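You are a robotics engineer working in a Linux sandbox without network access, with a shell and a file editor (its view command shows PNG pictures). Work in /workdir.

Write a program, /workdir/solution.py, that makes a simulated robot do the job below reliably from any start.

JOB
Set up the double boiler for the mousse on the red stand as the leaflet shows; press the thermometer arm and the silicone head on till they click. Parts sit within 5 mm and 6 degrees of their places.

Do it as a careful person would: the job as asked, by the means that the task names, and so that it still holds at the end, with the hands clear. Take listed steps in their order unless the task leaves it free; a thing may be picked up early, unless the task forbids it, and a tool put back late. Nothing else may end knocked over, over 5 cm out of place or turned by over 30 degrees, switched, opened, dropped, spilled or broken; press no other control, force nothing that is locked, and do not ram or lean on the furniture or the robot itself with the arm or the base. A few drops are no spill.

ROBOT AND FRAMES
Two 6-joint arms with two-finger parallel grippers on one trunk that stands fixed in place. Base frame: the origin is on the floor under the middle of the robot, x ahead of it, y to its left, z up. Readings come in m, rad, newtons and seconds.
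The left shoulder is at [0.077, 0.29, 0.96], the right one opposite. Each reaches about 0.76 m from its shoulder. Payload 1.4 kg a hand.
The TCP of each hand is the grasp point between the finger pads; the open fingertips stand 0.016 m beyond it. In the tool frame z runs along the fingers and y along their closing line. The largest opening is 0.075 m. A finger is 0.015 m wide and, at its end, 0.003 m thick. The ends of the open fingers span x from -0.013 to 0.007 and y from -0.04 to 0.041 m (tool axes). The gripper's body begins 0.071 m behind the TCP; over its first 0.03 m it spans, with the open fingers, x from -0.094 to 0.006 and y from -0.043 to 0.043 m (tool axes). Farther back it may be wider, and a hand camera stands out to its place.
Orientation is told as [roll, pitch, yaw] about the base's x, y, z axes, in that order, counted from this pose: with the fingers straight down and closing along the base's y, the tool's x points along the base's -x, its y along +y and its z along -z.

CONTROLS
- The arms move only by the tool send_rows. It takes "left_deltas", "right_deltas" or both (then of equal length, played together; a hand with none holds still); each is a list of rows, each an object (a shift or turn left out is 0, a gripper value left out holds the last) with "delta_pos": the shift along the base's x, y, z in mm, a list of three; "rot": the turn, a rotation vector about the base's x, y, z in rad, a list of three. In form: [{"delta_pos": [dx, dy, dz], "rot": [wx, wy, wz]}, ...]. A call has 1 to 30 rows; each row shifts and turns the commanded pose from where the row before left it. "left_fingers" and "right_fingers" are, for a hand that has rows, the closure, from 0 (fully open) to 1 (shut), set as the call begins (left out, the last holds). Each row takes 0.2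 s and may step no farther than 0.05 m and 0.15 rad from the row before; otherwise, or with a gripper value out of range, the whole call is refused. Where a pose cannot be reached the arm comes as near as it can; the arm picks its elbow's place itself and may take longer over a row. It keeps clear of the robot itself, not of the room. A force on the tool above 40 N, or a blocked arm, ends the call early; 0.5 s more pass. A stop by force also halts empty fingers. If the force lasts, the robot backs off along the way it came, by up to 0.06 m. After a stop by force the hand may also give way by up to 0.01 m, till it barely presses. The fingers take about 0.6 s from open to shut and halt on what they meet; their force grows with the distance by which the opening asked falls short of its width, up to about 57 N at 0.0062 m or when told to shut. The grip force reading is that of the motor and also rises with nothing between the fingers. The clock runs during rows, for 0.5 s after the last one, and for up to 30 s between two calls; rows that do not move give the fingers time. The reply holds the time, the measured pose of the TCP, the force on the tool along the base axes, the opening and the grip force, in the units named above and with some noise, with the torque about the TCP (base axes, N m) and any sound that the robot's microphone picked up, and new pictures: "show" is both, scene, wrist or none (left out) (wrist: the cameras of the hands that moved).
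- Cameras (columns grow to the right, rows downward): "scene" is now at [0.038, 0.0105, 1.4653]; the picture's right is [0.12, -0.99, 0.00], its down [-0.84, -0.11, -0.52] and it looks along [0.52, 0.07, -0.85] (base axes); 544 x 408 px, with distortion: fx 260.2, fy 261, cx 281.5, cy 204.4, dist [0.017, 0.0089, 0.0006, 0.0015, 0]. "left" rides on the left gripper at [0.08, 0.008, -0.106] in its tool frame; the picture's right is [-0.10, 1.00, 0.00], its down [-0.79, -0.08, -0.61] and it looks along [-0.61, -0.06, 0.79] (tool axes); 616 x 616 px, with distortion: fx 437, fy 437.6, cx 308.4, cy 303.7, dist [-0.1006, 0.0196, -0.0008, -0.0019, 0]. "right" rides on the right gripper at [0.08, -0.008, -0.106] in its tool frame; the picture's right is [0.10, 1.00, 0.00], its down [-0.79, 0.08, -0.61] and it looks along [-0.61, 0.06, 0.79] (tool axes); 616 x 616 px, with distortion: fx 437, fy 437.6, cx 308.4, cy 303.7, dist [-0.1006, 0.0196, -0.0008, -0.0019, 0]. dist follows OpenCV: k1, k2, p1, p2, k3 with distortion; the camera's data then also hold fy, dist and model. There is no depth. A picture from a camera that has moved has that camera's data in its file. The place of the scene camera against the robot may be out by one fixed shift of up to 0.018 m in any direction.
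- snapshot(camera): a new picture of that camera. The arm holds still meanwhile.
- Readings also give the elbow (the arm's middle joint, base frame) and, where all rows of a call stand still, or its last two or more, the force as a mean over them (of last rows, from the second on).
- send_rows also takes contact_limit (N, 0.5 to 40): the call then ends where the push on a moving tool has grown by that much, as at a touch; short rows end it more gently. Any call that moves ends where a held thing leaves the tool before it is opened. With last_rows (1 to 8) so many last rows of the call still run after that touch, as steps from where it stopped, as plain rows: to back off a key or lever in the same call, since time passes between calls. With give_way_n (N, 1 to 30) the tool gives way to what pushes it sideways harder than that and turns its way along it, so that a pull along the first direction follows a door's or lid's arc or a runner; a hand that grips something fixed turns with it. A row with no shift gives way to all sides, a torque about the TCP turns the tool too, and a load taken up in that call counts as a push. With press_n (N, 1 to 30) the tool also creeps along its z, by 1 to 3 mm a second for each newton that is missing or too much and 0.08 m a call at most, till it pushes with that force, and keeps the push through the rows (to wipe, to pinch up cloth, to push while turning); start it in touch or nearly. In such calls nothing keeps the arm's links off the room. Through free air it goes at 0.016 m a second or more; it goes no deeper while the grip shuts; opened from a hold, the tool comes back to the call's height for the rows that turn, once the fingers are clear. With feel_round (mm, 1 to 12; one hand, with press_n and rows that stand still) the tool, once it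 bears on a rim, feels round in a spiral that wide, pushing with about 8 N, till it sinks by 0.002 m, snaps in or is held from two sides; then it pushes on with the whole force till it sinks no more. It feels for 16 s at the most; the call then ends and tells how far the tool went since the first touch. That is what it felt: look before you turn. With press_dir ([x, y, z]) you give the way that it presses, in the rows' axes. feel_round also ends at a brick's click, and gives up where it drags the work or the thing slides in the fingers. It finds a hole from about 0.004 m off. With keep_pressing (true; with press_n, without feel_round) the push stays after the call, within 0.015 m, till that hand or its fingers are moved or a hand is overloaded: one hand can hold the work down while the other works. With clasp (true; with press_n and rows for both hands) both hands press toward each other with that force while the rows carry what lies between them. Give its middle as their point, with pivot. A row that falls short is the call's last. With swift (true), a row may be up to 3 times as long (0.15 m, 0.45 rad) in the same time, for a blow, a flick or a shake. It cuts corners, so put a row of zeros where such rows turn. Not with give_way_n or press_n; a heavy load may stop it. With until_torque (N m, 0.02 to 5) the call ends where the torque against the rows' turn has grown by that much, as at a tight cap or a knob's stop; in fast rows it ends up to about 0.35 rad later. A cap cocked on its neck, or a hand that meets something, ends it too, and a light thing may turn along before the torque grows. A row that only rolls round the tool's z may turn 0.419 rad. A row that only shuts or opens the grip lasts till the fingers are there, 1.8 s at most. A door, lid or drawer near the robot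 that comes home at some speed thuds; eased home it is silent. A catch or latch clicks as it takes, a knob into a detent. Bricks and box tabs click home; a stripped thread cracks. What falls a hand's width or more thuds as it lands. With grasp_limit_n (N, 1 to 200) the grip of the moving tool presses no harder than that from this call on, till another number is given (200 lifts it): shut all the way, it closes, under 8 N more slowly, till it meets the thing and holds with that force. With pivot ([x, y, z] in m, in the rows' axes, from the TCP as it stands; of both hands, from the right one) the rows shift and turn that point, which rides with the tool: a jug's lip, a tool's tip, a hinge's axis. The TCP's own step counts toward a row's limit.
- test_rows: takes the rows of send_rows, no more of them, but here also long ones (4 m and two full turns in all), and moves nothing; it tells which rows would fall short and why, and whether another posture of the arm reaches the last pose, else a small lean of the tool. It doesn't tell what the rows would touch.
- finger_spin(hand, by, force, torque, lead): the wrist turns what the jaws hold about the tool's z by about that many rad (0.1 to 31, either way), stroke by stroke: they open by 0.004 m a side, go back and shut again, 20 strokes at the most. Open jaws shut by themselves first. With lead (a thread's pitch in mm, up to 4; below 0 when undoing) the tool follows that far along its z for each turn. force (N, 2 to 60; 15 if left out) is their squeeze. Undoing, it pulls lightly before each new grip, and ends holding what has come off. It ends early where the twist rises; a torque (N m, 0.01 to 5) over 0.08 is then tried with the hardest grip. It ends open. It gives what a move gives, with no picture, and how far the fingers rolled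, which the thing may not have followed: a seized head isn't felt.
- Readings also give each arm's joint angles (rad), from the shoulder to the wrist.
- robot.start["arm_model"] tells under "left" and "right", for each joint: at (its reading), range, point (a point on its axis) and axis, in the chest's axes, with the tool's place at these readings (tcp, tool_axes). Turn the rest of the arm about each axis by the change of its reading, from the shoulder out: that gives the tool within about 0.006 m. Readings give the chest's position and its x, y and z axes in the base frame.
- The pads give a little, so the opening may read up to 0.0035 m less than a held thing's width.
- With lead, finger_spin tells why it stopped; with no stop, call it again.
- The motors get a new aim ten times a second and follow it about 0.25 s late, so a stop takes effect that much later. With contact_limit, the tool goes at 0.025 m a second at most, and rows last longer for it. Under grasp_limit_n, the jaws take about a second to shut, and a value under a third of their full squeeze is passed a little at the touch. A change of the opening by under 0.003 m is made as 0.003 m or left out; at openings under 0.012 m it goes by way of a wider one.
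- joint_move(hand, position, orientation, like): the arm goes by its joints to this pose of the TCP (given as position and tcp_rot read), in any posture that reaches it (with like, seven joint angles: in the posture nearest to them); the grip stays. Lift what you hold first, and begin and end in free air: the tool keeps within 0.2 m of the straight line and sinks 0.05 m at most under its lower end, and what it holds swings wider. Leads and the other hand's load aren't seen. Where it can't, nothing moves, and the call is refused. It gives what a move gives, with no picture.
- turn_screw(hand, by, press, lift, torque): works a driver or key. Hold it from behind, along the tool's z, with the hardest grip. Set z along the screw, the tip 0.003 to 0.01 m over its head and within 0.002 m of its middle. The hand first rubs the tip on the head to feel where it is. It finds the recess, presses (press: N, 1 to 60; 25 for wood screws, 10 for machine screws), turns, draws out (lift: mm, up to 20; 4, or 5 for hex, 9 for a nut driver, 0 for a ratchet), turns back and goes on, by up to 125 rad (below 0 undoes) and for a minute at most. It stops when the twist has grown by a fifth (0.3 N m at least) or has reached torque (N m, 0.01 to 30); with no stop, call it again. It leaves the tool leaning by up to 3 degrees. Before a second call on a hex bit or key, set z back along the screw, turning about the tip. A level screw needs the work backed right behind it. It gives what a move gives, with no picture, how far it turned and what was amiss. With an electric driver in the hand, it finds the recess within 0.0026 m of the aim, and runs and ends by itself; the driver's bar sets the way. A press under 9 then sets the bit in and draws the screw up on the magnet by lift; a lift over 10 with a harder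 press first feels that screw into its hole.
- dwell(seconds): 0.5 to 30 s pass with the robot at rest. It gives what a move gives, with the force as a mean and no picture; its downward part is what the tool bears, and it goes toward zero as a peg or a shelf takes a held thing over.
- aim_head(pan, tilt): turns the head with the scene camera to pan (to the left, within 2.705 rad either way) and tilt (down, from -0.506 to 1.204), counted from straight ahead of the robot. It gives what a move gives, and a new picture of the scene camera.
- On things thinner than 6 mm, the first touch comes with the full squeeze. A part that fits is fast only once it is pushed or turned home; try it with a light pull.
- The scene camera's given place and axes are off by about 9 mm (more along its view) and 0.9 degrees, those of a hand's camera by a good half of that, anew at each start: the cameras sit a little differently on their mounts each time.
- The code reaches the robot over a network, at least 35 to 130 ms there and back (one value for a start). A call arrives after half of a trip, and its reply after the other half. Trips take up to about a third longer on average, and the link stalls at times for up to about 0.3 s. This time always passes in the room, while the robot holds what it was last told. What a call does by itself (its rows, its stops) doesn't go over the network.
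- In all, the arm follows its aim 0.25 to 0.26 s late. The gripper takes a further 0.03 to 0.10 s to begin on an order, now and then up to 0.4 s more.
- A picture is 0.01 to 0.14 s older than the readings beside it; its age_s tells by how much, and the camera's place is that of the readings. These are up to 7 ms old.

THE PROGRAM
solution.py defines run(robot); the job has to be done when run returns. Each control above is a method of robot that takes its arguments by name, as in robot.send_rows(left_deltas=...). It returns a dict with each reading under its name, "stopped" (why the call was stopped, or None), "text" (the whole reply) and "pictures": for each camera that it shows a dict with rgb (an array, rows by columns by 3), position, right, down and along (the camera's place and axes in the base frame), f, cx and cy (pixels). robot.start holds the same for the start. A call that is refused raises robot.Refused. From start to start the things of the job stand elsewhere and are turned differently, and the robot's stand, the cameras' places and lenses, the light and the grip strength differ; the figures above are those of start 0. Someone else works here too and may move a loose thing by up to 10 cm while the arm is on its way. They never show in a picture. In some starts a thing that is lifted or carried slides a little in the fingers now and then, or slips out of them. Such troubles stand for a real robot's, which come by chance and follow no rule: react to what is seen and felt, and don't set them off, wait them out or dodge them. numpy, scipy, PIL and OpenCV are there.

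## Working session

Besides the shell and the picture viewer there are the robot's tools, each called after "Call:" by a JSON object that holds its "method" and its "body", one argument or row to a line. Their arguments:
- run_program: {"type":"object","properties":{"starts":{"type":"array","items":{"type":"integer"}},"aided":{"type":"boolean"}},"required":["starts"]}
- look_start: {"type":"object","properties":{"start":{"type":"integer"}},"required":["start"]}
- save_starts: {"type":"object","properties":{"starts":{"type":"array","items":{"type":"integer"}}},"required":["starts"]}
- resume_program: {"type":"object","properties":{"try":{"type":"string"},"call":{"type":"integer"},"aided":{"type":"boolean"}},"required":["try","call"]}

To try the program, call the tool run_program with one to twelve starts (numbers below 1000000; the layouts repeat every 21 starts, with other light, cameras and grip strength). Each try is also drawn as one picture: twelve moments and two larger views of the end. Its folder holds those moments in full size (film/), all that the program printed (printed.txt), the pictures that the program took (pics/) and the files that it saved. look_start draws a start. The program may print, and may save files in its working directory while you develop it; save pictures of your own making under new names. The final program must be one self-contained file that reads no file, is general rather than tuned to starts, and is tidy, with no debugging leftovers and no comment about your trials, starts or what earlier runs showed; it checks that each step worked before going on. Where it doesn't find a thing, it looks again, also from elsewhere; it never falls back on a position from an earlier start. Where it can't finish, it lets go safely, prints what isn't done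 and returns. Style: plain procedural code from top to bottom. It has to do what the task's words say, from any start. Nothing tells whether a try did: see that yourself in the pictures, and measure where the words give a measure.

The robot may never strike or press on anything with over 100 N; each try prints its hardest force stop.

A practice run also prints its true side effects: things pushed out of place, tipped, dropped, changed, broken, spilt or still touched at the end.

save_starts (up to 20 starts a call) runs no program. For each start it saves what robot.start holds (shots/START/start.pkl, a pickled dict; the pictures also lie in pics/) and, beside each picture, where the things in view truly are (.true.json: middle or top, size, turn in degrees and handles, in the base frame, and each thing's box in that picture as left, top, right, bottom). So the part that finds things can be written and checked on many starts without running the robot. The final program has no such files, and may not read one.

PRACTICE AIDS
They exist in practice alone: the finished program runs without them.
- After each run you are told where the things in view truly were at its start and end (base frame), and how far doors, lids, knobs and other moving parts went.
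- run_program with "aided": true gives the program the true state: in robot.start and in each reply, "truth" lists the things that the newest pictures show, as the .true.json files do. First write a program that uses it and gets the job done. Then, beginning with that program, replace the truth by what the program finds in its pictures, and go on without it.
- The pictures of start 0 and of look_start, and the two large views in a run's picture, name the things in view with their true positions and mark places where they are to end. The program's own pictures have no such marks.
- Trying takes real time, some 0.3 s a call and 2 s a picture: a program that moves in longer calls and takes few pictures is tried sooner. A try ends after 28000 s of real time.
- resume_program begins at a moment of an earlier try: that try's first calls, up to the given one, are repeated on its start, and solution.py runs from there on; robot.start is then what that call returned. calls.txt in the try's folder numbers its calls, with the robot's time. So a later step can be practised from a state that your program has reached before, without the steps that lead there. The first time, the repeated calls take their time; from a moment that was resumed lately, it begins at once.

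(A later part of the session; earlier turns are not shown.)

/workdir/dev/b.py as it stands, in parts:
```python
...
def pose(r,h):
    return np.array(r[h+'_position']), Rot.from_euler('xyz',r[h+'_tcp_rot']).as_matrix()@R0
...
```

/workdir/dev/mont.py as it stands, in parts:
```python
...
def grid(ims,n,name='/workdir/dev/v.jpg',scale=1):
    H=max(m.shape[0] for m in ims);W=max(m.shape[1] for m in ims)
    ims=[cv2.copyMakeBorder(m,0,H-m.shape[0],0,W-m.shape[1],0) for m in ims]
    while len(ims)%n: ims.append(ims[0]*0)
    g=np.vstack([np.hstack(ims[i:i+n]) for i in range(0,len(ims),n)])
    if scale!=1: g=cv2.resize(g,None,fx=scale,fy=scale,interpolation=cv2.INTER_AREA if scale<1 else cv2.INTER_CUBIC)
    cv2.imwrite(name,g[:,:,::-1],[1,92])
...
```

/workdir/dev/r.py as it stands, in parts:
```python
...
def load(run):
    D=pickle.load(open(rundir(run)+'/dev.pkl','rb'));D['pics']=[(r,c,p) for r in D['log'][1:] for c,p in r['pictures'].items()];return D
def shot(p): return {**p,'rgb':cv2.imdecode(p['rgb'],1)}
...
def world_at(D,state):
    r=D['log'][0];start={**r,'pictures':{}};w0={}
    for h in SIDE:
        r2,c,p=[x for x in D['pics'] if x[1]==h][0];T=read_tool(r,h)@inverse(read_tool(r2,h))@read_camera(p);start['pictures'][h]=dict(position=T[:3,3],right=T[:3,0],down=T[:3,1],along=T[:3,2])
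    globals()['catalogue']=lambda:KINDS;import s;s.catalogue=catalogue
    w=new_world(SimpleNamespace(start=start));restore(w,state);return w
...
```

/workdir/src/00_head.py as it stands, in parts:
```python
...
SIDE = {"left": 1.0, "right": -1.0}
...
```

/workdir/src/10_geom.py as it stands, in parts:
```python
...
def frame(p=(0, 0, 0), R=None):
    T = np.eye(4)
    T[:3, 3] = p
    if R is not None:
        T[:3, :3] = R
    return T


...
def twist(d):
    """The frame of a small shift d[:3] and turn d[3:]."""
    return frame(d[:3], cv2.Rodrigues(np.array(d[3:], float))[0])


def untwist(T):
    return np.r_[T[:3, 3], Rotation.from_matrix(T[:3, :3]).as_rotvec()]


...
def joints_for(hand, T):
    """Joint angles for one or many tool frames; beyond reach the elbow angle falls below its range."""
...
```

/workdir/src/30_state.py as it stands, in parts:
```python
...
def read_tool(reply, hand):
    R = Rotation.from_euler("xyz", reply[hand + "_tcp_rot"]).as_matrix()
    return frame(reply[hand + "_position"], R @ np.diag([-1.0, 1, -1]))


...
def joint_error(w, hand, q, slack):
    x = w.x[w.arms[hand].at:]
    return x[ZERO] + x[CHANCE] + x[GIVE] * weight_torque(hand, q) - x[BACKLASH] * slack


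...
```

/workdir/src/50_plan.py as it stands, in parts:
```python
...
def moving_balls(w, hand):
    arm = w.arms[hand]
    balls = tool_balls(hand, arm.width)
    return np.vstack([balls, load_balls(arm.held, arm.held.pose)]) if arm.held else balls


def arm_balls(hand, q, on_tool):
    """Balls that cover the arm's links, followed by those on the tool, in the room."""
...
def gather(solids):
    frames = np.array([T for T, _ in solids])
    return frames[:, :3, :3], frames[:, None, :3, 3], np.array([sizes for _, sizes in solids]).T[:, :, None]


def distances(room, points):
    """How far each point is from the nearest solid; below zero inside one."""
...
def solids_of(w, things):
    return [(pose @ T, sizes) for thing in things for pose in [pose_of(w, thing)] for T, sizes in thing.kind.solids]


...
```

View /workdir/runs/013_start2/film.png

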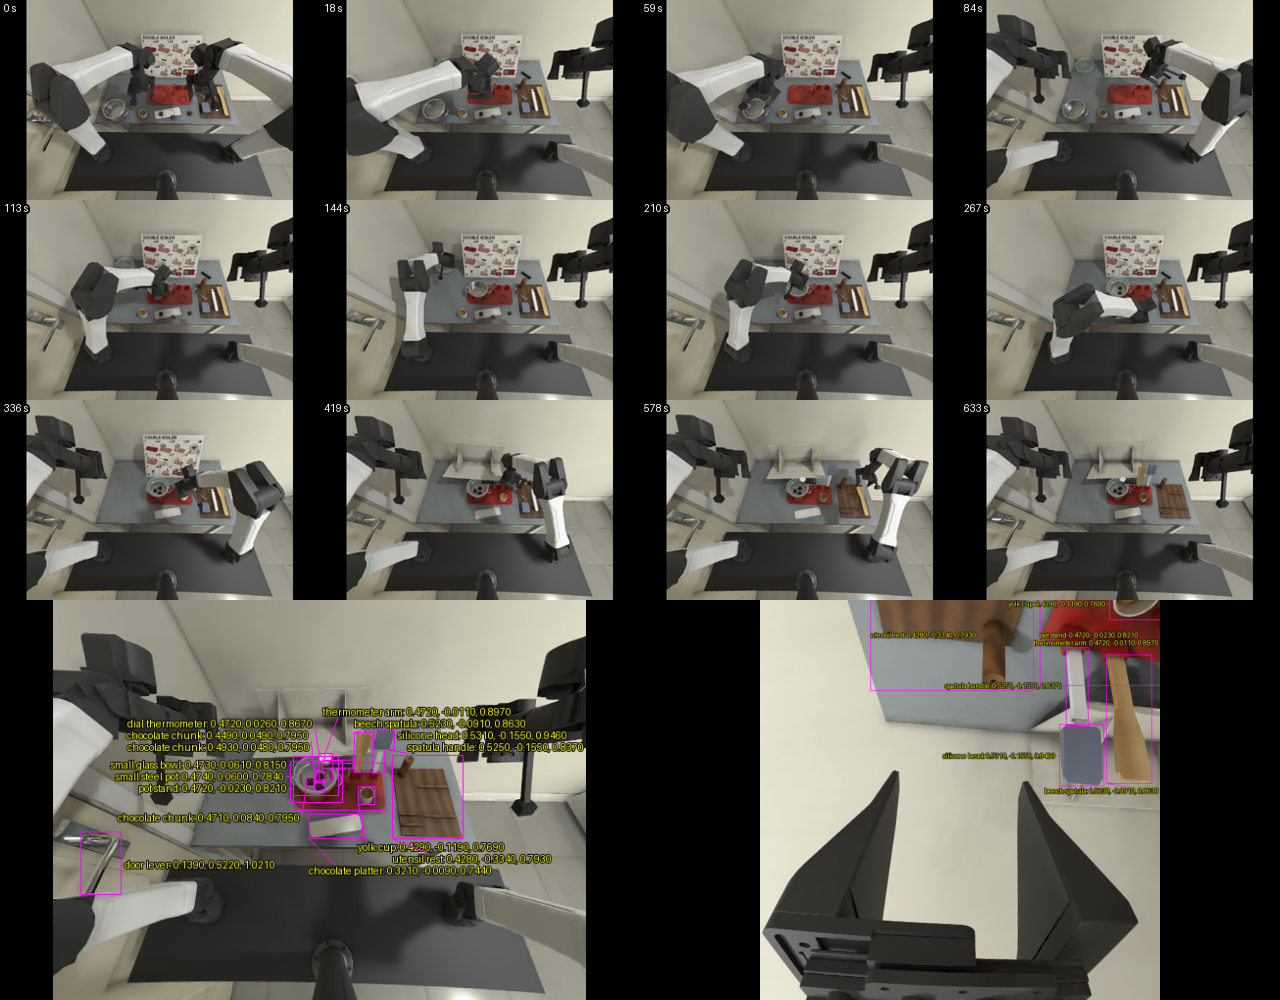

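```bash
cd /workdir/dev; python3 - <<'EOF'
from r import *
for run in ('13_1','13_2'):
    D=load(run);base=set(D['log'][3])
    for i,e in enumerate(D['log'][1:],1):
        ex={k:e[k] for k in e if k not in base and 'mean' not in k and k not in('state','truth')}
        if ex: print(run,i,str(ex)[:200])
print(D['log'][213]['text'])
EOF
grep -v "see \|settle" ../runs/013_start1/trace.txt | cut -c1-200 | grep -A9 "MOVE bowl\|MOVE therm\|MOVE silic" | head -70; ls ../runs/013_start2/film; python3 r.py 13_2 "[76,78,79,80,81,83,85,89,90,121,122,123]" 4 400
```

```text
13_1 2 {"right joints allow a turn about the tool's z of": [2.269, -2.094]}
13_1 13 {"right joints allow a turn about the tool's z of": [2.443, -1.745]}
13_1 14 {"right joints allow a turn about the tool's z of": [2.443, -1.745]}
13_1 15 {"right joints allow a turn about the tool's z of": [0.349, -3.84]}
13_1 16 {"right joints allow a turn about the tool's z of": [0.349, -3.84]}
13_1 17 {"right joints allow a turn about the tool's z of": [1.047, -3.142]}
13_1 18 {"right joints allow a turn about the tool's z of": [1.047, -3.142]}
13_1 19 {"right joints allow a turn about the tool's z of": [4.014, -0.175]}
13_1 20 {"right joints allow a turn about the tool's z of": [4.014, -0.175]}
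13_1 21 {"right joints allow a turn about the tool's z of": [4.014, -0.175]}
13_1 22 {"right joints allow a turn about the tool's z of": [2.269, -2.094]}
13_1 32 {"right joints allow a turn about the tool's z of": [2.269, -1.92]}
13_1 33 {"right joints allow a turn about the tool's z of": [2.269, -1.92]}
13_1 34 {"right joints allow a turn about the tool's z of": [2.793, -1.571]}
13_1 35 {"right joints allow a turn about the tool's z of": [2.793, -1.571]}
13_1 36 {"right joints allow a turn about the tool's z of": [2.793, -1.396]}
13_1 37 {"right joints allow a turn about the tool's z of": [2.793, -1.396]}
13_1 38 {"right joints allow a turn about the tool's z of": [3.142, -1.047]}
13_1 39 {"right joints allow a turn about the tool's z of": [3.142, -1.047]}
13_1 40 {"right joints allow a turn about the tool's z of": [2.269, -2.094]}
13_1 53 {"right joints allow a turn about the tool's z of": [2.269, -2.094]}
13_1 55 {"right joints allow a turn about the tool's z of": [2.269, -2.094]}
13_1 58 {"right joints allow a turn about the tool's z of": [2.269, -2.094]}
13_1 61 {"right joints allow a turn about the tool's z of": [2.269, -2.094]}
13_1 67 {"right joints allow a turn about the tool's z of": [2.269, -2.094]}
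13_1 77 {'stopped in row 7 (left hand)': 'the held thing left the tool; the commanded pose is now the measured one'}
13_1 95 {"right joints allow a turn about the tool's z of": [2.269, -2.094]}
13_1 99 {"right joints allow a turn about the tool's z of": [2.269, -2.094]}
13_1 105 {"right joints allow a turn about the tool's z of": [2.269, -2.094]}
13_1 107 {"right joints allow a turn about the tool's z of": [2.269, -1.745]}
13_1 108 {"right joints allow a turn about the tool's z of": [2.269, -1.745]}
13_1 109 {"right joints allow a turn about the tool's z of": [2.269, -1.92]}
13_1 110 {"right joints allow a turn about the tool's z of": [2.269, -1.92]}
13_1 111 {"right joints allow a turn about the tool's z of": [2.269, -1.92]}
13_1 112 {"right joints allow a turn about the tool's z of": [2.269, -1.92]}
13_1 113 {"right joints allow a turn about the tool's z of": [2.269, -1.92]}
13_1 114 {"right joints allow a turn about the tool's z of": [2.269, -1.92]}
13_1 115 {"right joints allow a turn about the tool's z of": [2.269, -1.92]}
13_1 116 {"right joints allow a turn about the tool's z of": [2.269, -1.92]}
13_1 117 {"right joints allow a turn about the tool's z of": [2.269, -1.92]}
13_1 118 {"right joints allow a turn about the tool's z of": [1.92, -2.269]}
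13_1 119 {"right joints allow a turn about the tool's z of": [1.92, -2.269]}
13_1 120 {"right joints allow a turn about the tool's z of": [1.92, -2.269]}
13_1 121 {"right joints allow a turn about the tool's z of": [1.92, -2.269]}
13_1 122 {"right joints allow a turn about the tool's z of": [1.92, -2.269]}
13_1 123 {"right joints allow a turn about the tool's z of": [1.92, -2.269]}
13_1 124 {"right joints allow a turn about the tool's z of": [1.92, -2.269]}
13_1 125 {"right joints allow a turn about the tool's z of": [1.92, -2.269]}
13_1 126 {"right joints allow a turn about the tool's z of": [1.92, -2.269]}
13_1 127 {"right joints allow a turn about the tool's z of": [1.92, -2.269]}
13_1 128 {"right joints allow a turn about the tool's z of": [1.92, -2.269]}
13_1 129 {"right joints allow a turn about the tool's z of": [1.92, -2.269]}
13_1 130 {"right joints allow a turn about the tool's z of": [2.269, -2.094]}
13_1 146 {"right joints allow a turn about the tool's z of": [2.269, -2.094]}
13_1 149 {"right joints allow a turn about the tool's z of": [2.269, -2.094]}
13_1 155 {"right joints allow a turn about the tool's z of": [2.269, -2.094]}
13_1 157 {"right joints allow a turn about the tool's z of": [2.094, -1.92]}
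13_1 158 {"right joints allow a turn about the tool's z of": [2.094, -1.92]}
13_1 159 {"right joints allow a turn about the tool's z of": [2.094, -1.92]}
13_1 160 {"right joints allow a turn about the tool's z of": [2.094, -1.92]}
13_1 161 {"right joints allow a turn about the tool's z of": [2.094, -1.92]}
13_1 162 {"right joints allow a turn about the tool's z of": [2.094, -1.92]}
13_1 163 {"right joints allow a turn about the tool's z of": [2.094, -1.92]}
13_1 164 {"right joints allow a turn about the tool's z of": [2.094, -1.92]}
13_1 165 {"right joints allow a turn about the tool's z of": [2.094, -1.92]}
13_1 166 {"right joints allow a turn about the tool's z of": [2.618, -1.571]}
13_1 167 {"right joints allow a turn about the tool's z of": [2.618, -1.571]}
13_1 168 {"right joints allow a turn about the tool's z of": [2.618, -1.571]}
13_1 169 {"right joints allow a turn about the tool's z of": [2.443, -1.571]}
13_1 170 {"right joints allow a turn about the tool's z of": [2.618, -1.571]}
13_1 171 {"right joints allow a turn about the tool's z of": [2.618, -1.571]}
13_1 172 {"right joints allow a turn about the tool's z of": [2.618, -1.571]}
13_1 173 {"right joints allow a turn about the tool's z of": [2.618, -1.571]}
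13_1 174 {"right joints allow a turn about the tool's z of": [2.618, -1.571]}
13_1 175 {"right joints allow a turn about the tool's z of": [2.618, -1.571]}
13_1 176 {"right joints allow a turn about the tool's z of": [2.618, -1.571]}
13_1 177 {"right joints allow a turn about the tool's z of": [2.618, -1.571]}
13_1 178 {"right joints allow a turn about the tool's z of": [2.269, -1.92]}
13_1 179 {"right joints allow a turn about the tool's z of": [2.269, -1.92]}
13_1 180 {"right joints allow a turn about the tool's z of": [2.269, -1.92]}
13_1 181 {"right joints allow a turn about the tool's z of": [2.269, -1.92]}
13_1 182 {"right joints allow a turn about the tool's z of": [2.443, -1.745]}
13_1 183 {"right joints allow a turn about the tool's z of": [2.269, -1.92]}
13_1 184 {"right joints allow a turn about the tool's z of": [2.269, -1.92]}
13_1 185 {"right joints allow a turn about the tool's z of": [2.269, -1.92]}
13_1 186 {"right joints allow a turn about the tool's z of": [2.269, -1.92]}
13_1 187 {"right joints allow a turn about the tool's z of": [2.269, -1.92]}
13_1 188 {"right joints allow a turn about the tool's z of": [2.269, -1.92]}
13_1 189 {"right joints allow a turn about the tool's z of": [3.142, -0.873]}
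13_1 192 {"right joints allow a turn about the tool's z of": [3.142, -0.873]}
13_1 193 {"right joints allow a turn about the tool's z of": [3.142, -0.873]}
13_1 194 {"right joints allow a turn about the tool's z of": [3.142, -0.873]}
13_1 195 {"right joints allow a turn about the tool's z of": [3.142, -0.873]}
13_1 196 {"right joints allow a turn about the tool's z of": [3.142, -0.873]}
13_1 197 {"right joints allow a turn about the tool's z of": [3.142, -0.873]}
13_1 199 {"right joints allow a turn about the tool's z of": [3.142, -0.873]}
13_1 200 {"right joints allow a turn about the tool's z of": [3.142, -0.873]}
13_1 201 {"right joints allow a turn about the tool's z of": [3.142, -0.873]}
13_1 202 {"right joints allow a turn about the tool's z of": [3.142, -1.047]}
13_1 203 {"right joints allow a turn about the tool's z of": [3.142, -1.047]}
13_1 204 {"right joints allow a turn about the tool's z of": [3.142, -0.873]}
13_1 205 {"right joints allow a turn about the tool's z of": [3.142, -0.873]}
13_1 206 {"right joints allow a turn about the tool's z of": [3.142, -0.873]}
13_1 207 {"right joints allow a turn about the tool's z of": [3.142, -0.873]}
13_1 208 {"right joints allow a turn about the tool's z of": [3.142, -0.873]}
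13_1 209 {"right joints allow a turn about the tool's z of": [3.142, -0.873]}
13_1 210 {"right joints allow a turn about the tool's z of": [3.142, -0.873], 'heard': 'snap'}
13_1 211 {"right joints allow a turn about the tool's z of": [3.142, -1.047]}
13_1 212 {"right joints allow a turn about the tool's z of": [3.142, -1.047]}
13_1 213 {"right joints allow a turn about the tool's z of": [3.142, -0.873]}
13_1 214 {"right joints allow a turn about the tool's z of": [3.142, -1.047]}
13_1 215 {"right joints allow a turn about the tool's z of": [3.142, -1.047]}
13_1 216 {"right joints allow a turn about the tool's z of": [3.142, -0.873]}
13_1 217 {"right joints allow a turn about the tool's z of": [3.142, -0.873]}
13_1 220 {"right joints allow a turn about the tool's z of": [1.047, -0.524]}
13_1 221 {"right joints allow a turn about the tool's z of": [1.047, -0.524]}
13_1 222 {"right joints allow a turn about the tool's z of": [3.665, -0.524]}
13_1 223 {"right joints allow a turn about the tool's z of": [3.665, -0.524]}
13_1 224 {"right joints allow a turn about the tool's z of": [0.873, -0.524]}
13_1 225 {"right joints allow a turn about the tool's z of": [0.873, -0.524]}
13_1 226 {"right joints allow a turn about the tool's z of": [3.665, -0.524]}
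13_1 227 {"right joints allow a turn about the tool's z of": [3.665, -0.524]}
13_1 228 {"right joints allow a turn about the tool's z of": [1.047, -0.524]}
13_1 229 {"right joints allow a turn about the tool's z of": [1.047, -0.524]}
13_1 230 {"right joints allow a turn about the tool's z of": [3.665, -0.524]}
13_1 231 {"right joints allow a turn about the tool's z of": [3.665, -0.524]}
13_1 232 {"right joints allow a turn about the tool's z of": [2.443, -1.745]}
13_1 233 {"right joints allow a turn about the tool's z of": [2.443, -1.745]}
13_1 234 {"right joints allow a turn about the tool's z of": [2.443, -1.745]}
13_1 235 {"right joints allow a turn about the tool's z of": [2.443, -1.745]}
13_1 236 {"right joints allow a turn about the tool's z of": [2.443, -1.745]}
13_1 237 {"right joints allow a turn about the tool's z of": [2.443, -1.745]}
13_1 238 {"right joints allow a turn about the tool's z of": [2.443, -1.745]}
13_1 239 {"right joints allow a turn about the tool's z of": [2.443, -1.745]}
13_1 240 {"right joints allow a turn about the tool's z of": [2.443, -1.745]}
13_1 241 {"right joints allow a turn about the tool's z of": [2.443, -1.745]}
13_1 242 {"right joints allow a turn about the tool's z of": [1.92, -2.094]}
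13_1 243 {"right joints allow a turn about the tool's z of": [1.92, -2.094]}
13_1 244 {"right joints allow a turn about the tool's z of": [1.92, -2.094]}
13_1 245 {"right joints allow a turn about the tool's z of": [1.92, -2.094]}
13_1 246 {"right joints allow a turn about the tool's z of": [1.92, -2.094]}
13_1 247 {"right joints allow a turn about the tool's z of": [1.92, -2.094]}
13_1 248 {"right joints allow a turn about the tool's z of": [1.92, -2.094]}
13_1 249 {"right joints allow a turn about the tool's z of": [1.92, -2.094]}
13_1 250 {"right joints allow a turn about the tool's z of": [1.92, -2.094]}
13_1 251 {"right joints allow a turn about the tool's z of": [1.92, -2.094]}
13_1 252 {"right joints allow a turn about the tool's z of": [1.745, -2.094]}
13_1 253 {"right joints allow a turn about the tool's z of": [1.92, -2.094]}
13_1 254 {"right joints allow a turn about the tool's z of": [1.745, -2.094]}
13_1 255 {"right joints allow a turn about the tool's z of": [1.745, -2.094]}
13_1 256 {"right joints allow a turn about the tool's z of": [1.222, -2.094]}
13_1 257 {"right joints allow a turn about the tool's z of": [1.222, -2.094]}
13_1 258 {"right joints allow a turn about the tool's z of": [2.269, -1.92]}
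13_1 259 {"right joints allow a turn about the tool's z of": [2.269, -1.92]}
13_1 260 {"right joints allow a turn about the tool's z of": [2.443, -1.745]}
13_1 261 {"right joints allow a turn about the tool's z of": [2.443, -1.745]}
13_1 262 {"right joints allow a turn about the tool's z of": [2.269, -1.92]}
13_1 263 {"right joints allow a turn about the tool's z of": [2.269, -1.92]}
13_1 264 {"right joints allow a turn about the tool's z of": [2.269, -1.92]}
13_1 265 {"right joints allow a turn about the tool's z of": [2.269, -1.92]}
13_1 266 {"right joints allow a turn about the tool's z of": [2.269, -1.92]}
13_1 267 {"right joints allow a turn about the tool's z of": [2.269, -1.92]}
13_1 268 {"right joints allow a turn about the tool's z of": [2.269, -1.92]}
13_1 269 {"right joints allow a turn about the tool's z of": [2.269, -1.92]}
13_1 270 {"right joints allow a turn about the tool's z of": [1.92, -2.094]}
13_1 271 {"right joints allow a turn about the tool's z of": [1.92, -2.094]}
13_1 272 {"right joints allow a turn about the tool's z of": [1.92, -2.094]}
13_1 273 {"right joints allow a turn about the tool's z of": [1.92, -2.094]}
13_1 274 {"right joints allow a turn about the tool's z of": [1.92, -2.094]}
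13_1 275 {"right joints allow a turn about the tool's z of": [1.92, -2.094]}
13_1 276 {"right joints allow a turn about the tool's z of": [1.92, -2.094]}
13_1 277 {"right joints allow a turn about the tool's z of": [1.92, -2.094]}
13_1 278 {"right joints allow a turn about the tool's z of": [1.92, -2.094]}
13_1 279 {"right joints allow a turn about the tool's z of": [1.92, -2.094]}
13_1 280 {"right joints allow a turn about the tool's z of": [1.92, -2.094]}
13_1 281 {"right joints allow a turn about the tool's z of": [1.92, -2.094], 'stops so far': 1, 'stopped in row 3 (right hand)': 'the arm was blocked; the commanded pose is now the measured one'}
13_1 282 {"right joints allow a turn about the tool's z of": [1.92, -2.094], 'stops so far': 1}
13_1 283 {"right joints allow a turn about the tool's z of": [1.92, -2.094], 'stops so far': 1}
13_1 284 {"right joints allow a turn about the tool's z of": [1.92, -2.094], 'stops so far': 1}
13_1 285 {"right joints allow a turn about the tool's z of": [1.92, -2.094], 'stops so far': 1}
13_1 286 {"right joints allow a turn about the tool's z of": [2.618, -1.571], 'stops so far': 1}
13_1 287 {"right joints allow a turn about the tool's z of": [2.618, -1.571], 'stops so far': 1}
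13_1 288 {"right joints allow a turn about the tool's z of": [2.618, -1.571], 'stops so far': 1}
13_1 289 {"right joints allow a turn about the tool's z of": [2.618, -1.571], 'stops so far': 1}
13_1 290 {"right joints allow a turn about the tool's z of": [2.618, -1.571], 'stops so far': 1}
13_1 291 {"right joints allow a turn about the tool's z of": [2.618, -1.571], 'stops so far': 1}
13_1 292 {"right joints allow a turn about the tool's z of": [2.618, -1.571], 'stops so far': 1}
13_1 293 {"right joints allow a turn about the tool's z of": [2.618, -1.571], 'stops so far': 1}
13_1 294 {"right joints allow a turn about the tool's z of": [2.618, -1.571], 'stops so far': 1}
< truncated lines 190-323 >
...e tool's z of": [2.618, -1.571]}
13_2 233 {"right joints allow a turn about the tool's z of": [2.618, -1.571]}
13_2 234 {"right joints allow a turn about the tool's z of": [2.618, -1.396]}
13_2 235 {"right joints allow a turn about the tool's z of": [2.618, -1.571]}
13_2 236 {"right joints allow a turn about the tool's z of": [2.618, -1.571]}
13_2 237 {"right joints allow a turn about the tool's z of": [2.618, -1.571]}
13_2 238 {"right joints allow a turn about the tool's z of": [2.618, -1.396]}
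13_2 239 {"right joints allow a turn about the tool's z of": [2.618, -1.396]}
13_2 240 {"right joints allow a turn about the tool's z of": [2.618, -1.571]}
13_2 241 {"right joints allow a turn about the tool's z of": [2.618, -1.571]}
13_2 242 {"right joints allow a turn about the tool's z of": [2.269, -1.745]}
13_2 243 {"right joints allow a turn about the tool's z of": [2.269, -1.745]}
13_2 244 {"right joints allow a turn about the tool's z of": [2.269, -1.745]}
13_2 245 {"right joints allow a turn about the tool's z of": [2.269, -1.745]}
13_2 246 {"right joints allow a turn about the tool's z of": [2.269, -1.745]}
13_2 247 {"right joints allow a turn about the tool's z of": [2.269, -1.745]}
13_2 248 {"right joints allow a turn about the tool's z of": [2.269, -1.745]}
13_2 249 {"right joints allow a turn about the tool's z of": [2.269, -1.745]}
13_2 250 {"right joints allow a turn about the tool's z of": [2.269, -1.745]}
13_2 251 {"right joints allow a turn about the tool's z of": [2.269, -1.745]}
13_2 252 {"right joints allow a turn about the tool's z of": [2.269, -1.745]}
13_2 253 {"right joints allow a turn about the tool's z of": [2.269, -1.745]}
13_2 254 {"right joints allow a turn about the tool's z of": [2.094, -2.094]}
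13_2 255 {"right joints allow a turn about the tool's z of": [2.094, -2.094]}
13_2 256 {"right joints allow a turn about the tool's z of": [2.094, -2.094]}
13_2 257 {"right joints allow a turn about the tool's z of": [2.094, -2.094]}
13_2 258 {"right joints allow a turn about the tool's z of": [2.094, -2.094]}
13_2 259 {"right joints allow a turn about the tool's z of": [2.094, -2.094]}
13_2 260 {"right joints allow a turn about the tool's z of": [2.094, -2.094]}
13_2 261 {"right joints allow a turn about the tool's z of": [2.094, -1.92]}
13_2 262 {"right joints allow a turn about the tool's z of": [2.094, -2.094]}
13_2 263 {"right joints allow a turn about the tool's z of": [2.094, -2.094]}
13_2 264 {"right joints allow a turn about the tool's z of": [2.094, -2.094]}
13_2 265 {"right joints allow a turn about the tool's z of": [2.094, -2.094]}
13_2 266 {"right joints allow a turn about the tool's z of": [2.094, -2.094]}
13_2 267 {"right joints allow a turn about the tool's z of": [1.92, -2.094]}
13_2 269 {"right joints allow a turn about the tool's z of": [1.92, -2.094]}
13_2 270 {"right joints allow a turn about the tool's z of": [1.92, -1.571]}
13_2 271 {"right joints allow a turn about the tool's z of": [1.92, -1.571]}
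13_2 273 {"right joints allow a turn about the tool's z of": [1.92, -2.094]}
13_2 274 {"right joints allow a turn about the tool's z of": [1.92, -2.094]}
13_2 275 {"right joints allow a turn about the tool's z of": [1.92, -2.094]}
13_2 276 {"right joints allow a turn about the tool's z of": [1.92, -2.094]}
13_2 277 {"right joints allow a turn about the tool's z of": [1.92, -2.094]}
13_2 278 {"right joints allow a turn about the tool's z of": [1.92, -2.094]}
13_2 279 {"right joints allow a turn about the tool's z of": [1.92, -2.094]}
13_2 280 {"right joints allow a turn about the tool's z of": [1.92, -2.094]}
13_2 281 {"right joints allow a turn about the tool's z of": [1.92, -2.094]}
13_2 282 {"right joints allow a turn about the tool's z of": [1.92, -2.094]}
13_2 283 {"right joints allow a turn about the tool's z of": [1.745, -2.094]}
13_2 284 {"right joints allow a turn about the tool's z of": [1.047, -2.094]}
13_2 285 {"right joints allow a turn about the tool's z of": [1.396, -2.094]}
13_2 286 {"right joints allow a turn about the tool's z of": [1.047, -2.094]}
13_2 287 {"right joints allow a turn about the tool's z of": [1.047, -2.094]}
13_2 288 {"right joints allow a turn about the tool's z of": [0.349, -1.396]}
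13_2 289 {"right joints allow a turn about the tool's z of": [0.349, -1.396]}
13_2 291 {"right joints allow a turn about the tool's z of": [1.92, -2.269]}
13_2 292 {"right joints allow a turn about the tool's z of": [1.92, -2.269]}
13_2 293 {"right joints allow a turn about the tool's z of": [1.92, -2.269]}
13_2 294 {"right joints allow a turn about the tool's z of": [1.92, -2.269]}
13_2 295 {"right joints allow a turn about the tool's z of": [1.92, -2.269]}
13_2 296 {"right joints allow a turn about the tool's z of": [1.92, -2.269]}
13_2 297 {"right joints allow a turn about the tool's z of": [1.92, -2.269]}
13_2 298 {"right joints allow a turn about the tool's z of": [1.92, -2.269]}
13_2 299 {"right joints allow a turn about the tool's z of": [1.92, -2.269]}
13_2 300 {"right joints allow a turn about the tool's z of": [1.92, -2.269]}
13_2 301 {"right joints allow a turn about the tool's z of": [1.92, -2.269]}
13_2 302 {"right joints allow a turn about the tool's z of": [1.745, -2.269]}
13_2 303 {"right joints allow a turn about the tool's z of": [1.745, -2.269]}
13_2 304 {"right joints allow a turn about the tool's z of": [1.92, -2.269]}
13_2 305 {"right joints allow a turn about the tool's z of": [1.92, -2.269]}
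13_2 306 {"right joints allow a turn about the tool's z of": [1.92, -2.269]}
13_2 307 {"right joints allow a turn about the tool's z of": [1.745, -2.269]}
13_2 308 {"right joints allow a turn about the tool's z of": [1.92, -2.269]}
13_2 309 {"right joints allow a turn about the tool's z of": [1.92, -2.269]}
13_2 310 {"right joints allow a turn about the tool's z of": [1.745, -2.269], 'stops so far': 1, 'stopped in row 3 (right hand)': 'the arm was blocked; the commanded pose is now the measured one'}
13_2 311 {"right joints allow a turn about the tool's z of": [1.745, -2.269], 'stops so far': 1}
13_2 312 {"right joints allow a turn about the tool's z of": [1.745, -2.269], 'stops so far': 1}
13_2 313 {"right joints allow a turn about the tool's z of": [1.745, -2.269], 'stops so far': 1}
13_2 314 {"right joints allow a turn about the tool's z of": [1.745, -2.269], 'stops so far': 1}
13_2 315 {"right joints allow a turn about the tool's z of": [2.269, -1.92], 'stops so far': 1}
13_2 316 {"right joints allow a turn about the tool's z of": [2.269, -1.92], 'stops so far': 1}
13_2 317 {"right joints allow a turn about the tool's z of": [2.269, -1.92], 'stops so far': 1}
13_2 318 {"right joints allow a turn about the tool's z of": [2.269, -1.92], 'stops so far': 1}
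13_2 319 {"right joints allow a turn about the tool's z of": [2.269, -1.92], 'stops so far': 1}
13_2 320 {"right joints allow a turn about the tool's z of": [2.269, -1.92], 'stops so far': 1}
13_2 321 {"right joints allow a turn about the tool's z of": [2.269, -1.92], 'stops so far': 1}
13_2 322 {"right joints allow a turn about the tool's z of": [2.269, -1.92], 'stops so far': 1}
13_2 323 {"right joints allow a turn about the tool's z of": [2.269, -1.92], 'stops so far': 1}
13_2 324 {"right joints allow a turn about the tool's z of": [2.269, -1.92], 'stops so far': 1}
13_2 325 {"right joints allow a turn about the tool's z of": [2.269, -1.92], 'stops so far': 1}
13_2 326 {"right joints allow a turn about the tool's z of": [2.269, -1.92], 'stops so far': 1}
13_2 327 {"right joints allow a turn about the tool's z of": [2.269, -1.92], 'stops so far': 1}
13_2 328 {"right joints allow a turn about the tool's z of": [2.269, -1.92], 'stops so far': 1}
13_2 329 {"right joints allow a turn about the tool's z of": [2.269, -1.92], 'stops so far': 1}
13_2 330 {"right joints allow a turn about the tool's z of": [1.92, -1.92], 'stops so far': 1}
13_2 331 {"right joints allow a turn about the tool's z of": [1.92, -1.92], 'stops so far': 1}
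13_2 332 {'stops so far': 1}
13_2 333 {"right joints allow a turn about the tool's z of": [1.92, -1.92], 'stops so far': 1}
13_2 334 {"right joints allow a turn about the tool's z of": [2.094, -1.92], 'stops so far': 1}
13_2 335 {"right joints allow a turn about the tool's z of": [2.094, -1.92], 'stops so far': 1}
13_2 336 {"right joints allow a turn about the tool's z of": [2.094, -1.92], 'stops so far': 1}
13_2 337 {"right joints allow a turn about the tool's z of": [2.094, -1.92], 'stops so far': 1}
13_2 338 {'stops so far': 1}
13_2 339 {"right joints allow a turn about the tool's z of": [2.094, -1.92], 'stops so far': 1}
13_2 340 {"right joints allow a turn about the tool's z of": [2.094, -1.92], 'stops so far': 1}
13_2 341 {"right joints allow a turn about the tool's z of": [1.396, -1.92], 'stops so far': 1}
13_2 342 {"right joints allow a turn about the tool's z of": [2.094, -1.92], 'stops so far': 1}
13_2 343 {"right joints allow a turn about the tool's z of": [1.571, -1.92], 'stops so far': 1}
13_2 344 {"right joints allow a turn about the tool's z of": [1.571, -1.92], 'stops so far': 1}
13_2 345 {"right joints allow a turn about the tool's z of": [0.873, -1.745], 'stops so far': 1}
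13_2 346 {"right joints allow a turn about the tool's z of": [0.873, -1.745], 'stops so far': 1}
13_2 347 {'stops so far': 1}
13_2 348 {"right joints allow a turn about the tool's z of": [2.094, -2.094], 'stops so far': 1}
13_2 349 {'stops so far': 1}
t: 394.7
left_position: [0.3632, 0.3073, 1.0691]
left_tcp_rot: [0.014, -0.654, -0.011]
left_contact_force: [1.0, 0.6, 0.5]
left_wrist_torque: [-0.03, 0.07, -0.08]
left_width: 0.0347
left_grasp_force: 0.1
left_joint angles: [-0.024, -0.269, 0.0, 1.791, 0.963, 1.564, -0.028]
left_elbow: [0.01, 0.2991, 1.214]
right_position: [0.472, -0.0615, 0.9025]
right_tcp_rot: [0.078, -0.758, 1.475]
right_contact_force: [-0.4, -0.5, 9.7]
right_wrist_torque: [0.11, 0.06, -0.03]
right_width: 0.0172
right_grasp_force: 50.0
right_joint angles: [0.358, 0.632, 0.0, 1.377, 0.827, 0.862, -1.035]
right_elbow: [0.2248, -0.239, 1.173]
right joints allow a turn about the tool's z of: [3.142, -0.873]
chest position: [-0.0001, 0.0001, 0.9601]
chest axes: [[1.0, 0.0, 0.0], [0.0, 1.0, 0.0], [0.0, 0.0, 1.0]]
head pan, tilt: [0.012, 1.063]
[67 t139 p29] MOVE bowl left final True cost 0.8 grip [73.  0. 58.] from [563.1 276.3 739.9] to [454.3  40.8 783.1] q [10. 42. 88. 25. 87. -8.] [42. 33. 93. 29. 89. -2.]
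[76 t154 p31]    fingers left 0 -> 4.8 49.3
[77 t156 p31] REPLY stopped in row 7 (left hand): the held thing left the tool; the commanded pose is now the measured one []
[77 t156 p31] SETBACK the bowl slipped out of the fingers
[77 t156 p31] MOVE bowl left final True cost 0.9 grip [73.  0. 58.] from [577.1 277.3 794.2] to [453.6  41.  783. ] q [11. 37. 85. 29. 89. -7.] [42. 33. 93. 29. 89. -2.]
[79 t159 p32] SETBACK the bowl is not where it was
[79 t159 p32] MOVE bowl left final True cost 0.9 grip [73.  0. 58.] from [577.1 277.3 794.2] to [453.6  41.  783. ] q [11. 37. 85. 29. 89. -7.] [42. 33. 93. 29. 89. -2.]
[81 t162 p33] SETBACK the bowl is not where it was
[81 t162 p33] MOVE chunk 1 left final True cost 1.1 grip [0. 0. 5.] from [307.1 -21.2 748.2] to [474.5  27.7 783. ] q [ 51.  33. 116.   8.  82. -18.] [34. 44. 86. 25. 92.  4.]
[91 t179 p35]    fingers left 0 -> 25.2 11.7
[101 t194 p40]    sink to 0 push 3: [ 10.   -0.1 -10.   -0.1  -2.2  -0. ] F [-4.2, 2.5, 0.3]
[103 t197 p40]    fingers left 52 -> 52.2 0.1
[105 t201 p42] PLACED chunk 1 [  0.  -12.1 -10.8] [-2.7  0.1 -0.1] False
[105 t201 p42] MOVE chunk 2 right final True cost 1.8 grip [0. 0. 5.] from [295.8  59.1 744. ] to [432.8  27.6 783.1] q [ 58.  45.  92.  30.  91. -10.] [42. 48. 77. 35. 94. 11.]
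[115 t223 p44]    fingers right 0 -> 25.2 13.2
[125 t238 p49]    sink to 0 push 3: [-4.5 -0.9 -5.  -0.2  0.9  0. ] F [1.0, 1.4, -1.1]
--
[177 t342 p69] MOVE thermometer arm right final True cost 3.6 grip [ 0. 35.  7.] from [ 389.  -325.7  747.4] to [453.9 -70.8 889. ] q [ -4.  29. 122.  10.  86. -11.] [ 32.  42.  62.  65.  73. -57.]
[186 t356 p71]    fingers right 0 -> 17.0 49.4
[205 t394 p78]    sink to 4 push 3: [ 0.2 -0.1  1.3 -0.1  0.  -0.1] F [-0.3, 0.9, 5.8]
[207 t396 p78]    sink to 0 push 4: [ 0.2  0.1  0.2  0.  -0.1 -0.1] F [-0.9, -0.1, 6.5]
[213 t403 p78]    press False [(911.7, 6), (911.6, 6), (908.9, 10), (906.7, 14), (905.0, 16), (904.9, 17), (908.8, 4)]
[215 t406 p78]    fingers right 44 -> 44.0 0.0
[217 t410 p80] PLACED thermometer arm [ 0.3  0.1 -0. ] [-0.1  0.9 -0.3] False
[217 t410 p80] MOVE thermometer right final True cost 1.7 grip [  0.   0. 109.] from [ 538.8 -368.1  748.8] to [452.6   4.6 803.7] q [ 13.  59.  66.  56.  99. -81.] [ 22.  27. 117. -26.  35. -22.]
[223 t425 p82] SETBACK the thermometer is not where it was
[223 t425 p82] MOVE thermometer right final True cost 1.8 grip [  0.   0. 109.] from [ 539.6 -368.1  747.8] to [452.5   4.5 803.8] q [ 13.  60.  66.  56.  99. -81.] [ 22.  27. 117. -26.  35. -22.]
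[227 t431 p84] SETBACK the thermometer is not where it was
[227 t431 p84] MOVE thermometer right final True cost 1.8 grip [  0.   0. 109.] from [ 539.8 -367.9  747.7] to [452.4   4.5 803.8] q [ 13.  60.  66.  56.  99. -81.] [ 22.  27. 117. -26.  35. -22.]
[231 t438 p86] SETBACK the thermometer is not where it was
[231 t438 p86] MOVE spatula handle right final True cost 4.1 grip [ 0.  0. 70.] from [ 317.  -407.7  764.2] to [ 506.  -175.2  745.8] q [-11.  55.  77.  66.  96. -18.] [ 23.  33. 141. -62. 111.   8.]
[239 t452 p88]    fingers right 0 -> 18.9 50.2
[251 t471 p95]    sink to 33 push 3: [-1.4  0.  30.9 -0.2  0.3 -0.1] F [-0.2, 2.0, 2.5]
[253 t475 p95]    sink to 0 push 4: [-0.6  0.1  0.2  0.2 -0.3 -0.1] F [-2.1, 0.5, 8.4]
[255 t478 p95]    fingers right 46 -> 45.9 0.1
[257 t482 p97] PLACED spatula handle [1.  0.6 6.1] [-0.  -1.6  0.1] False
[257 t482 p97] MOVE silicone head right final True cost 3.0 grip [ 0.  0. 26.] from [ 291.8 -337.9  765.8] to [ 503.6 -174.4  900.1] q [ -3.  42. 104.  54.  94. -10.] [ 23.   9. 138. -37. 112.   8.]
[267 t498 p99]    fingers right 0 -> 47.0 49.7
[278 t516 p106]    sink to 18 push 3: [ 0.4 -0.5 18.3  0.   0.1 -0.1] F [0.2, -0.3, 2.4]
[280 t518 p106]    sink to 0 push 4: [ 7.   2.9 13.2  1.3 -2.7 -0.1] F [-1.0, -1.5, 7.7]
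[281 t520 p106] REPLY stopped in row 3 (right hand): the arm was blocked; the commanded pose is now the measured one []
[281 t520 p106]    press False [(947.3, 8), (944.0, 2)]
[283 t523 p106]    fingers right 75 -> 75.1 0.0
[285 t526 p108] PLACED silicone head [ 1.9  0.2 10.7] [ 1.8 -4.3 -0. ] False
[285 t526 p108] MOVE beech spatula right final True cost 3.8 grip [  0.   0. 198.] from [ 294.8 -470.6  763.4] to [ 505.7 -110.   745.5] q [-16.  61.  59.  60.  90. -24.] [ 35.  23. 140. -72. 125.   0
[296 t546 p110]    fingers right 0 -> 45.5 49.8
00_0s.png
01_18s.png
02_59s.png
03_84s.png
04_113s.png
05_144s.png
06_210s.png
07_267s.png
08_336s.png
09_419s.png
10_578s.png
11_633s.png
```

View /workdir/dev/v.jpg

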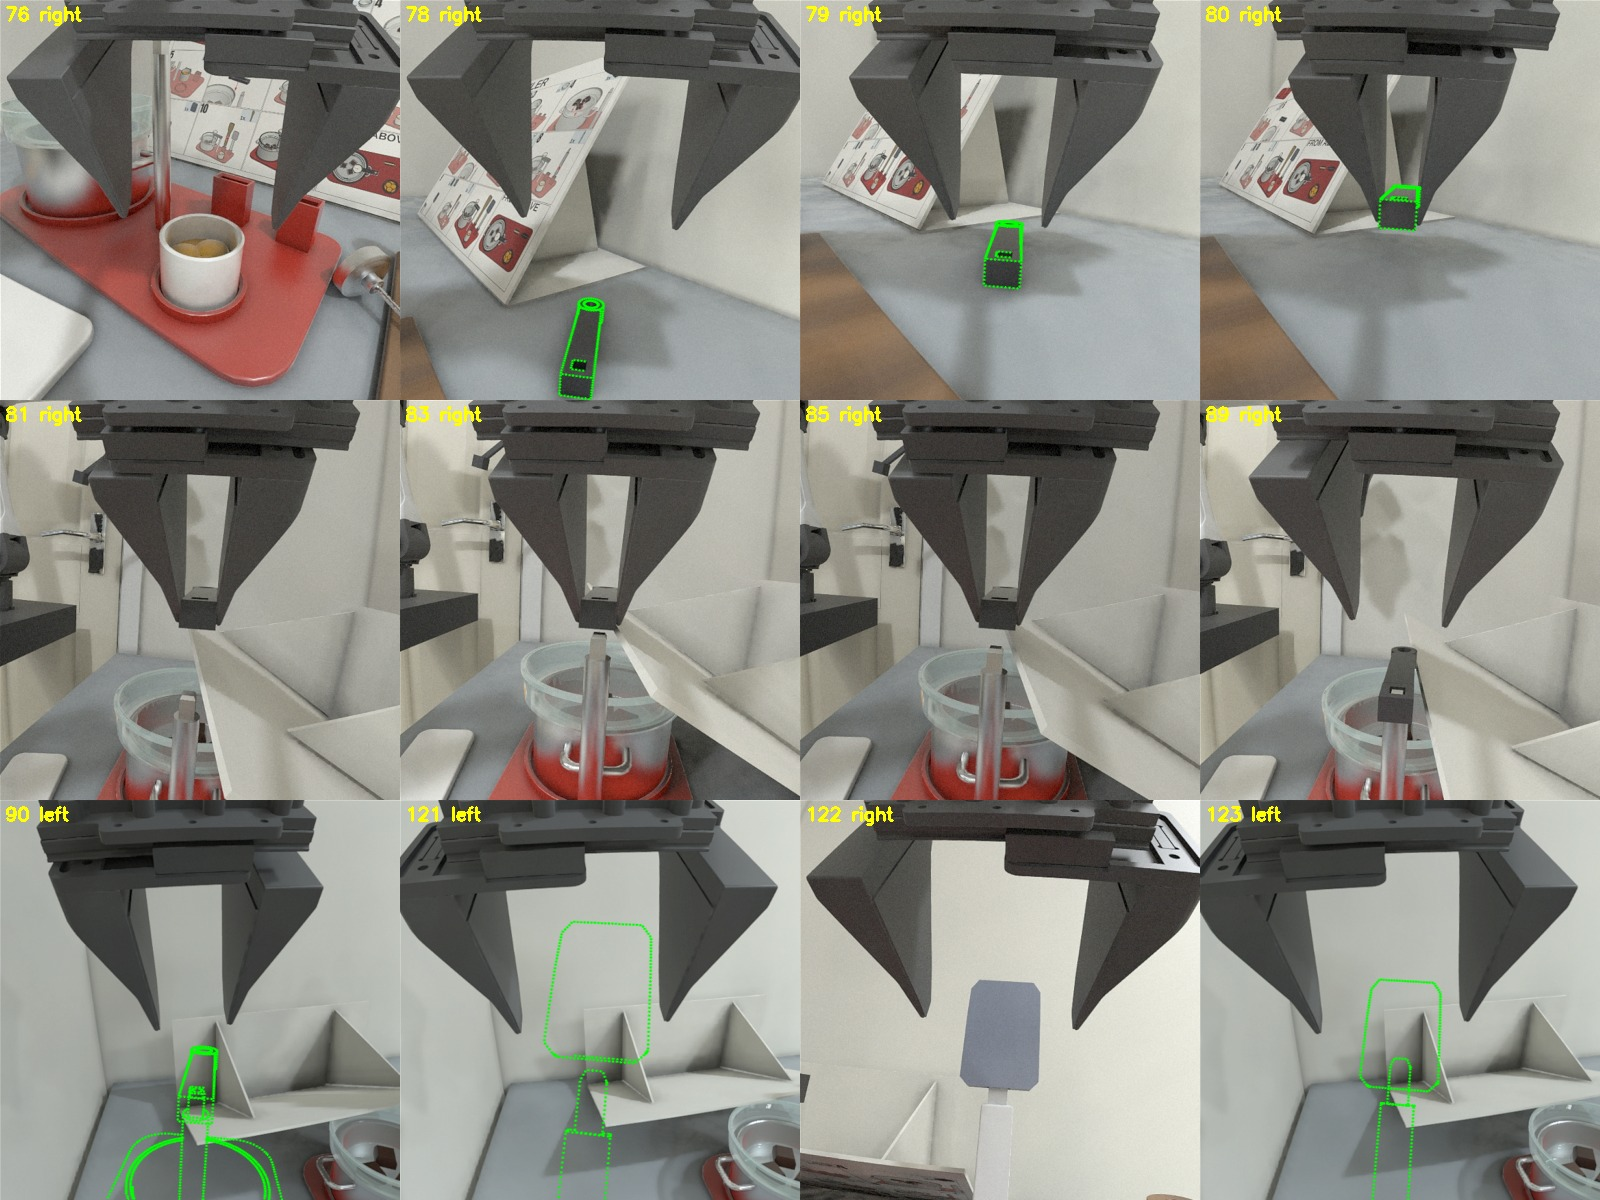

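```bash
cd /workdir/dev; python3 - <<'EOF'
from r import *
D=load('13_2')
print([(i,e['heard']) for i,e in enumerate(D['log']) if 'heard' in e])
print([(i,e['heard']) for i,e in enumerate(load('13_1')['log']) if 'heard' in e])
last=None
for i,e in enumerate(D['log']):
    for t in e.get('truth',[]):
        if 'leaflet' in t['name'] and (t['centre'],t.get('tilt'))!=last: last=(t['centre'],t.get('tilt'));print(i,t['centre'],t['size'],t['yaw'],t.get('tilt'))
ims=[cv2.resize(cv2.imread('../runs/013_start2/film/'+f)[:,:,::-1],(544,408))[20:280,130:420] for f in('08_336s.png','09_419s.png')]+[shot(D['pics'][-1][2])['rgb'][20:280,130:420]]
grid(ims,3,scale=1.8)
EOF
```

```text
[(219, 'snap')]
[(210, 'snap')]
4 [0.733, -0.028, 0.873] [0.42, 0.193, 0.265] -91.0 0
77 [0.735, -0.041, 0.873] [0.42, 0.193, 0.265] -91.0 0
198 [0.583, 0.103, 0.846] [0.42, 0.193, 0.265] -81.0 86
200 [0.584, 0.103, 0.845] [0.42, 0.193, 0.265] -81.0 86
201 [0.587, 0.103, 0.844] [0.42, 0.193, 0.265] -82.0 87
204 [0.588, 0.104, 0.843] [0.42, 0.193, 0.265] -82.0 87
206 [0.593, 0.104, 0.841] [0.42, 0.193, 0.265] -83.0 88
212 [0.595, 0.104, 0.84] [0.42, 0.193, 0.265] -83.0 88
213 [0.608, 0.104, 0.836] [0.42, 0.193, 0.265] -85.0 90
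214 [0.61, 0.104, 0.835] [0.42, 0.193, 0.265] -85.0 91
228 [0.663, 0.092, 0.828] [0.42, 0.193, 0.265] -92.0 99
230 [0.664, 0.092, 0.83] [0.42, 0.193, 0.265] -92.0 99
231 [0.664, 0.091, 0.832] [0.42, 0.193, 0.265] -93.0 100
232 [0.665, 0.091, 0.833] [0.42, 0.193, 0.265] -93.0 100
234 [0.674, 0.078, 0.854] [0.42, 0.193, 0.265] -94.0 105
235 [0.674, 0.077, 0.855] [0.42, 0.193, 0.265] -94.0 105
236 [0.674, 0.076, 0.858] [0.42, 0.193, 0.265] -94.0 106
238 [0.674, 0.073, 0.863] [0.42, 0.193, 0.265] -93.0 106
239 [0.681, 0.073, 0.844] [0.42, 0.193, 0.265] -92.0 105
240 [0.677, 0.08, 0.818] [0.42, 0.193, 0.265] -88.0 98
287 [0.677, 0.08, 0.817] [0.42, 0.193, 0.265] -88.0 98
```

View /workdir/dev/v.jpg

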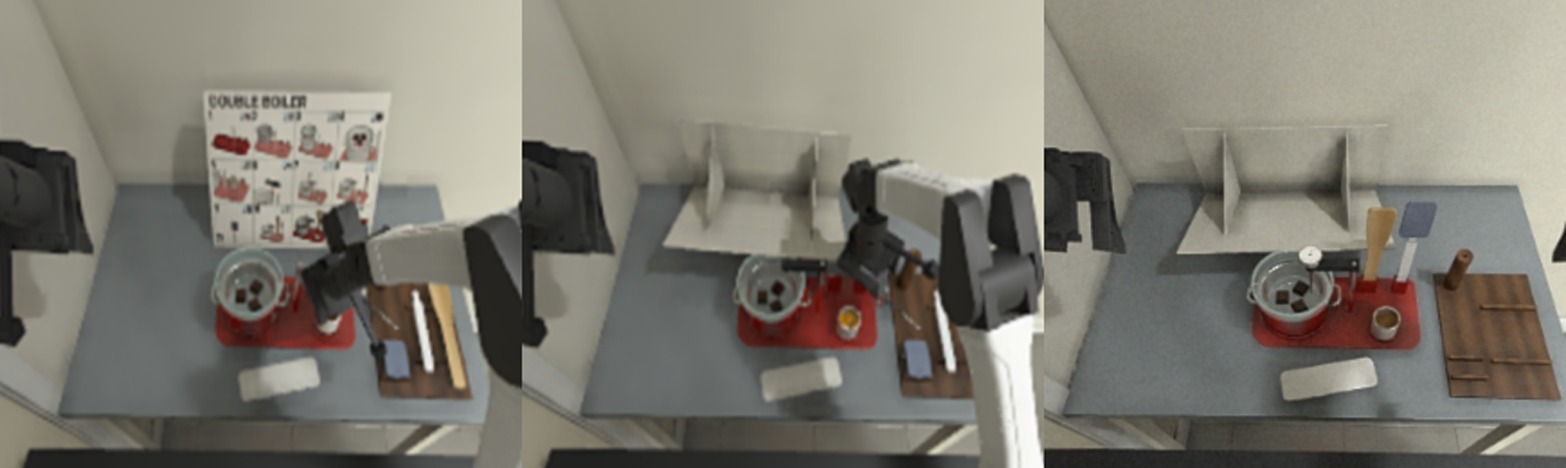

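```bash
cd /workdir/dev; cat > c1.py <<'EOF'
from r import *
D=load(sys.argv[1])
for c in eval(sys.argv[2]):
    st=[e['state'] for e in D['log'][:c] if 'state' in e][-1];w=world_at(D,st);k=D['log'][c]['call'][1];h=[x for x in SIDE if x+'_deltas' in k][0]
    T=read_tool(D['log'][c-1],h);print(c,h,len(k[h+'_deltas']),w.things['leaflet'].pose[:3,3],np.degrees(untwist(w.things['leaflet'].pose)[3:]))
    room=gather(solids_of(w,[w.things[sys.argv[3]]]));out=[]
    for r in k[h+'_deltas']:
        T=frame(T[:3,3]+np.array(r['delta_pos'])/1000,twist(np.r_[0,0,0,r.get('rot',[0,0,0])])[:3,:3]@T[:3,:3]);q=joints_for(h,T);q=q+joint_error(w,h,q,0)
        B=arm_balls(h,q,moving_balls(w,h));d=distances(room,B[:,:3])-B[:,3];out.append((round(d.min()*1000),int(d.argmin())))
    print(out)
EOF
python3 c1.py 13_2 "[77,198]" leaflet; grep -n "sound\|^def _wrap" log.py | head -3
```

```text
20:            odd = [l for l in r['text'].split('\n') if l.split(':')[0] not in r or 'sound' in l]
24:def _wrap(name, after=None, before=None):Traceback (most recent call last):
  File "/workdir/dev/c1.py", line 5, in <module>
    T=read_tool(D['log'][c-1],h);print(c,h,len(k[h+'_deltas']),w.things['leaflet'].pose[:3,3],np.degrees(untwist(w.things['leaflet'].pose)[3:]))
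                                                               ~~~~~~~~~~~~~~~~~~~~~~~~^^^^^^
TypeError: 'NoneType' object is not subscriptable
```

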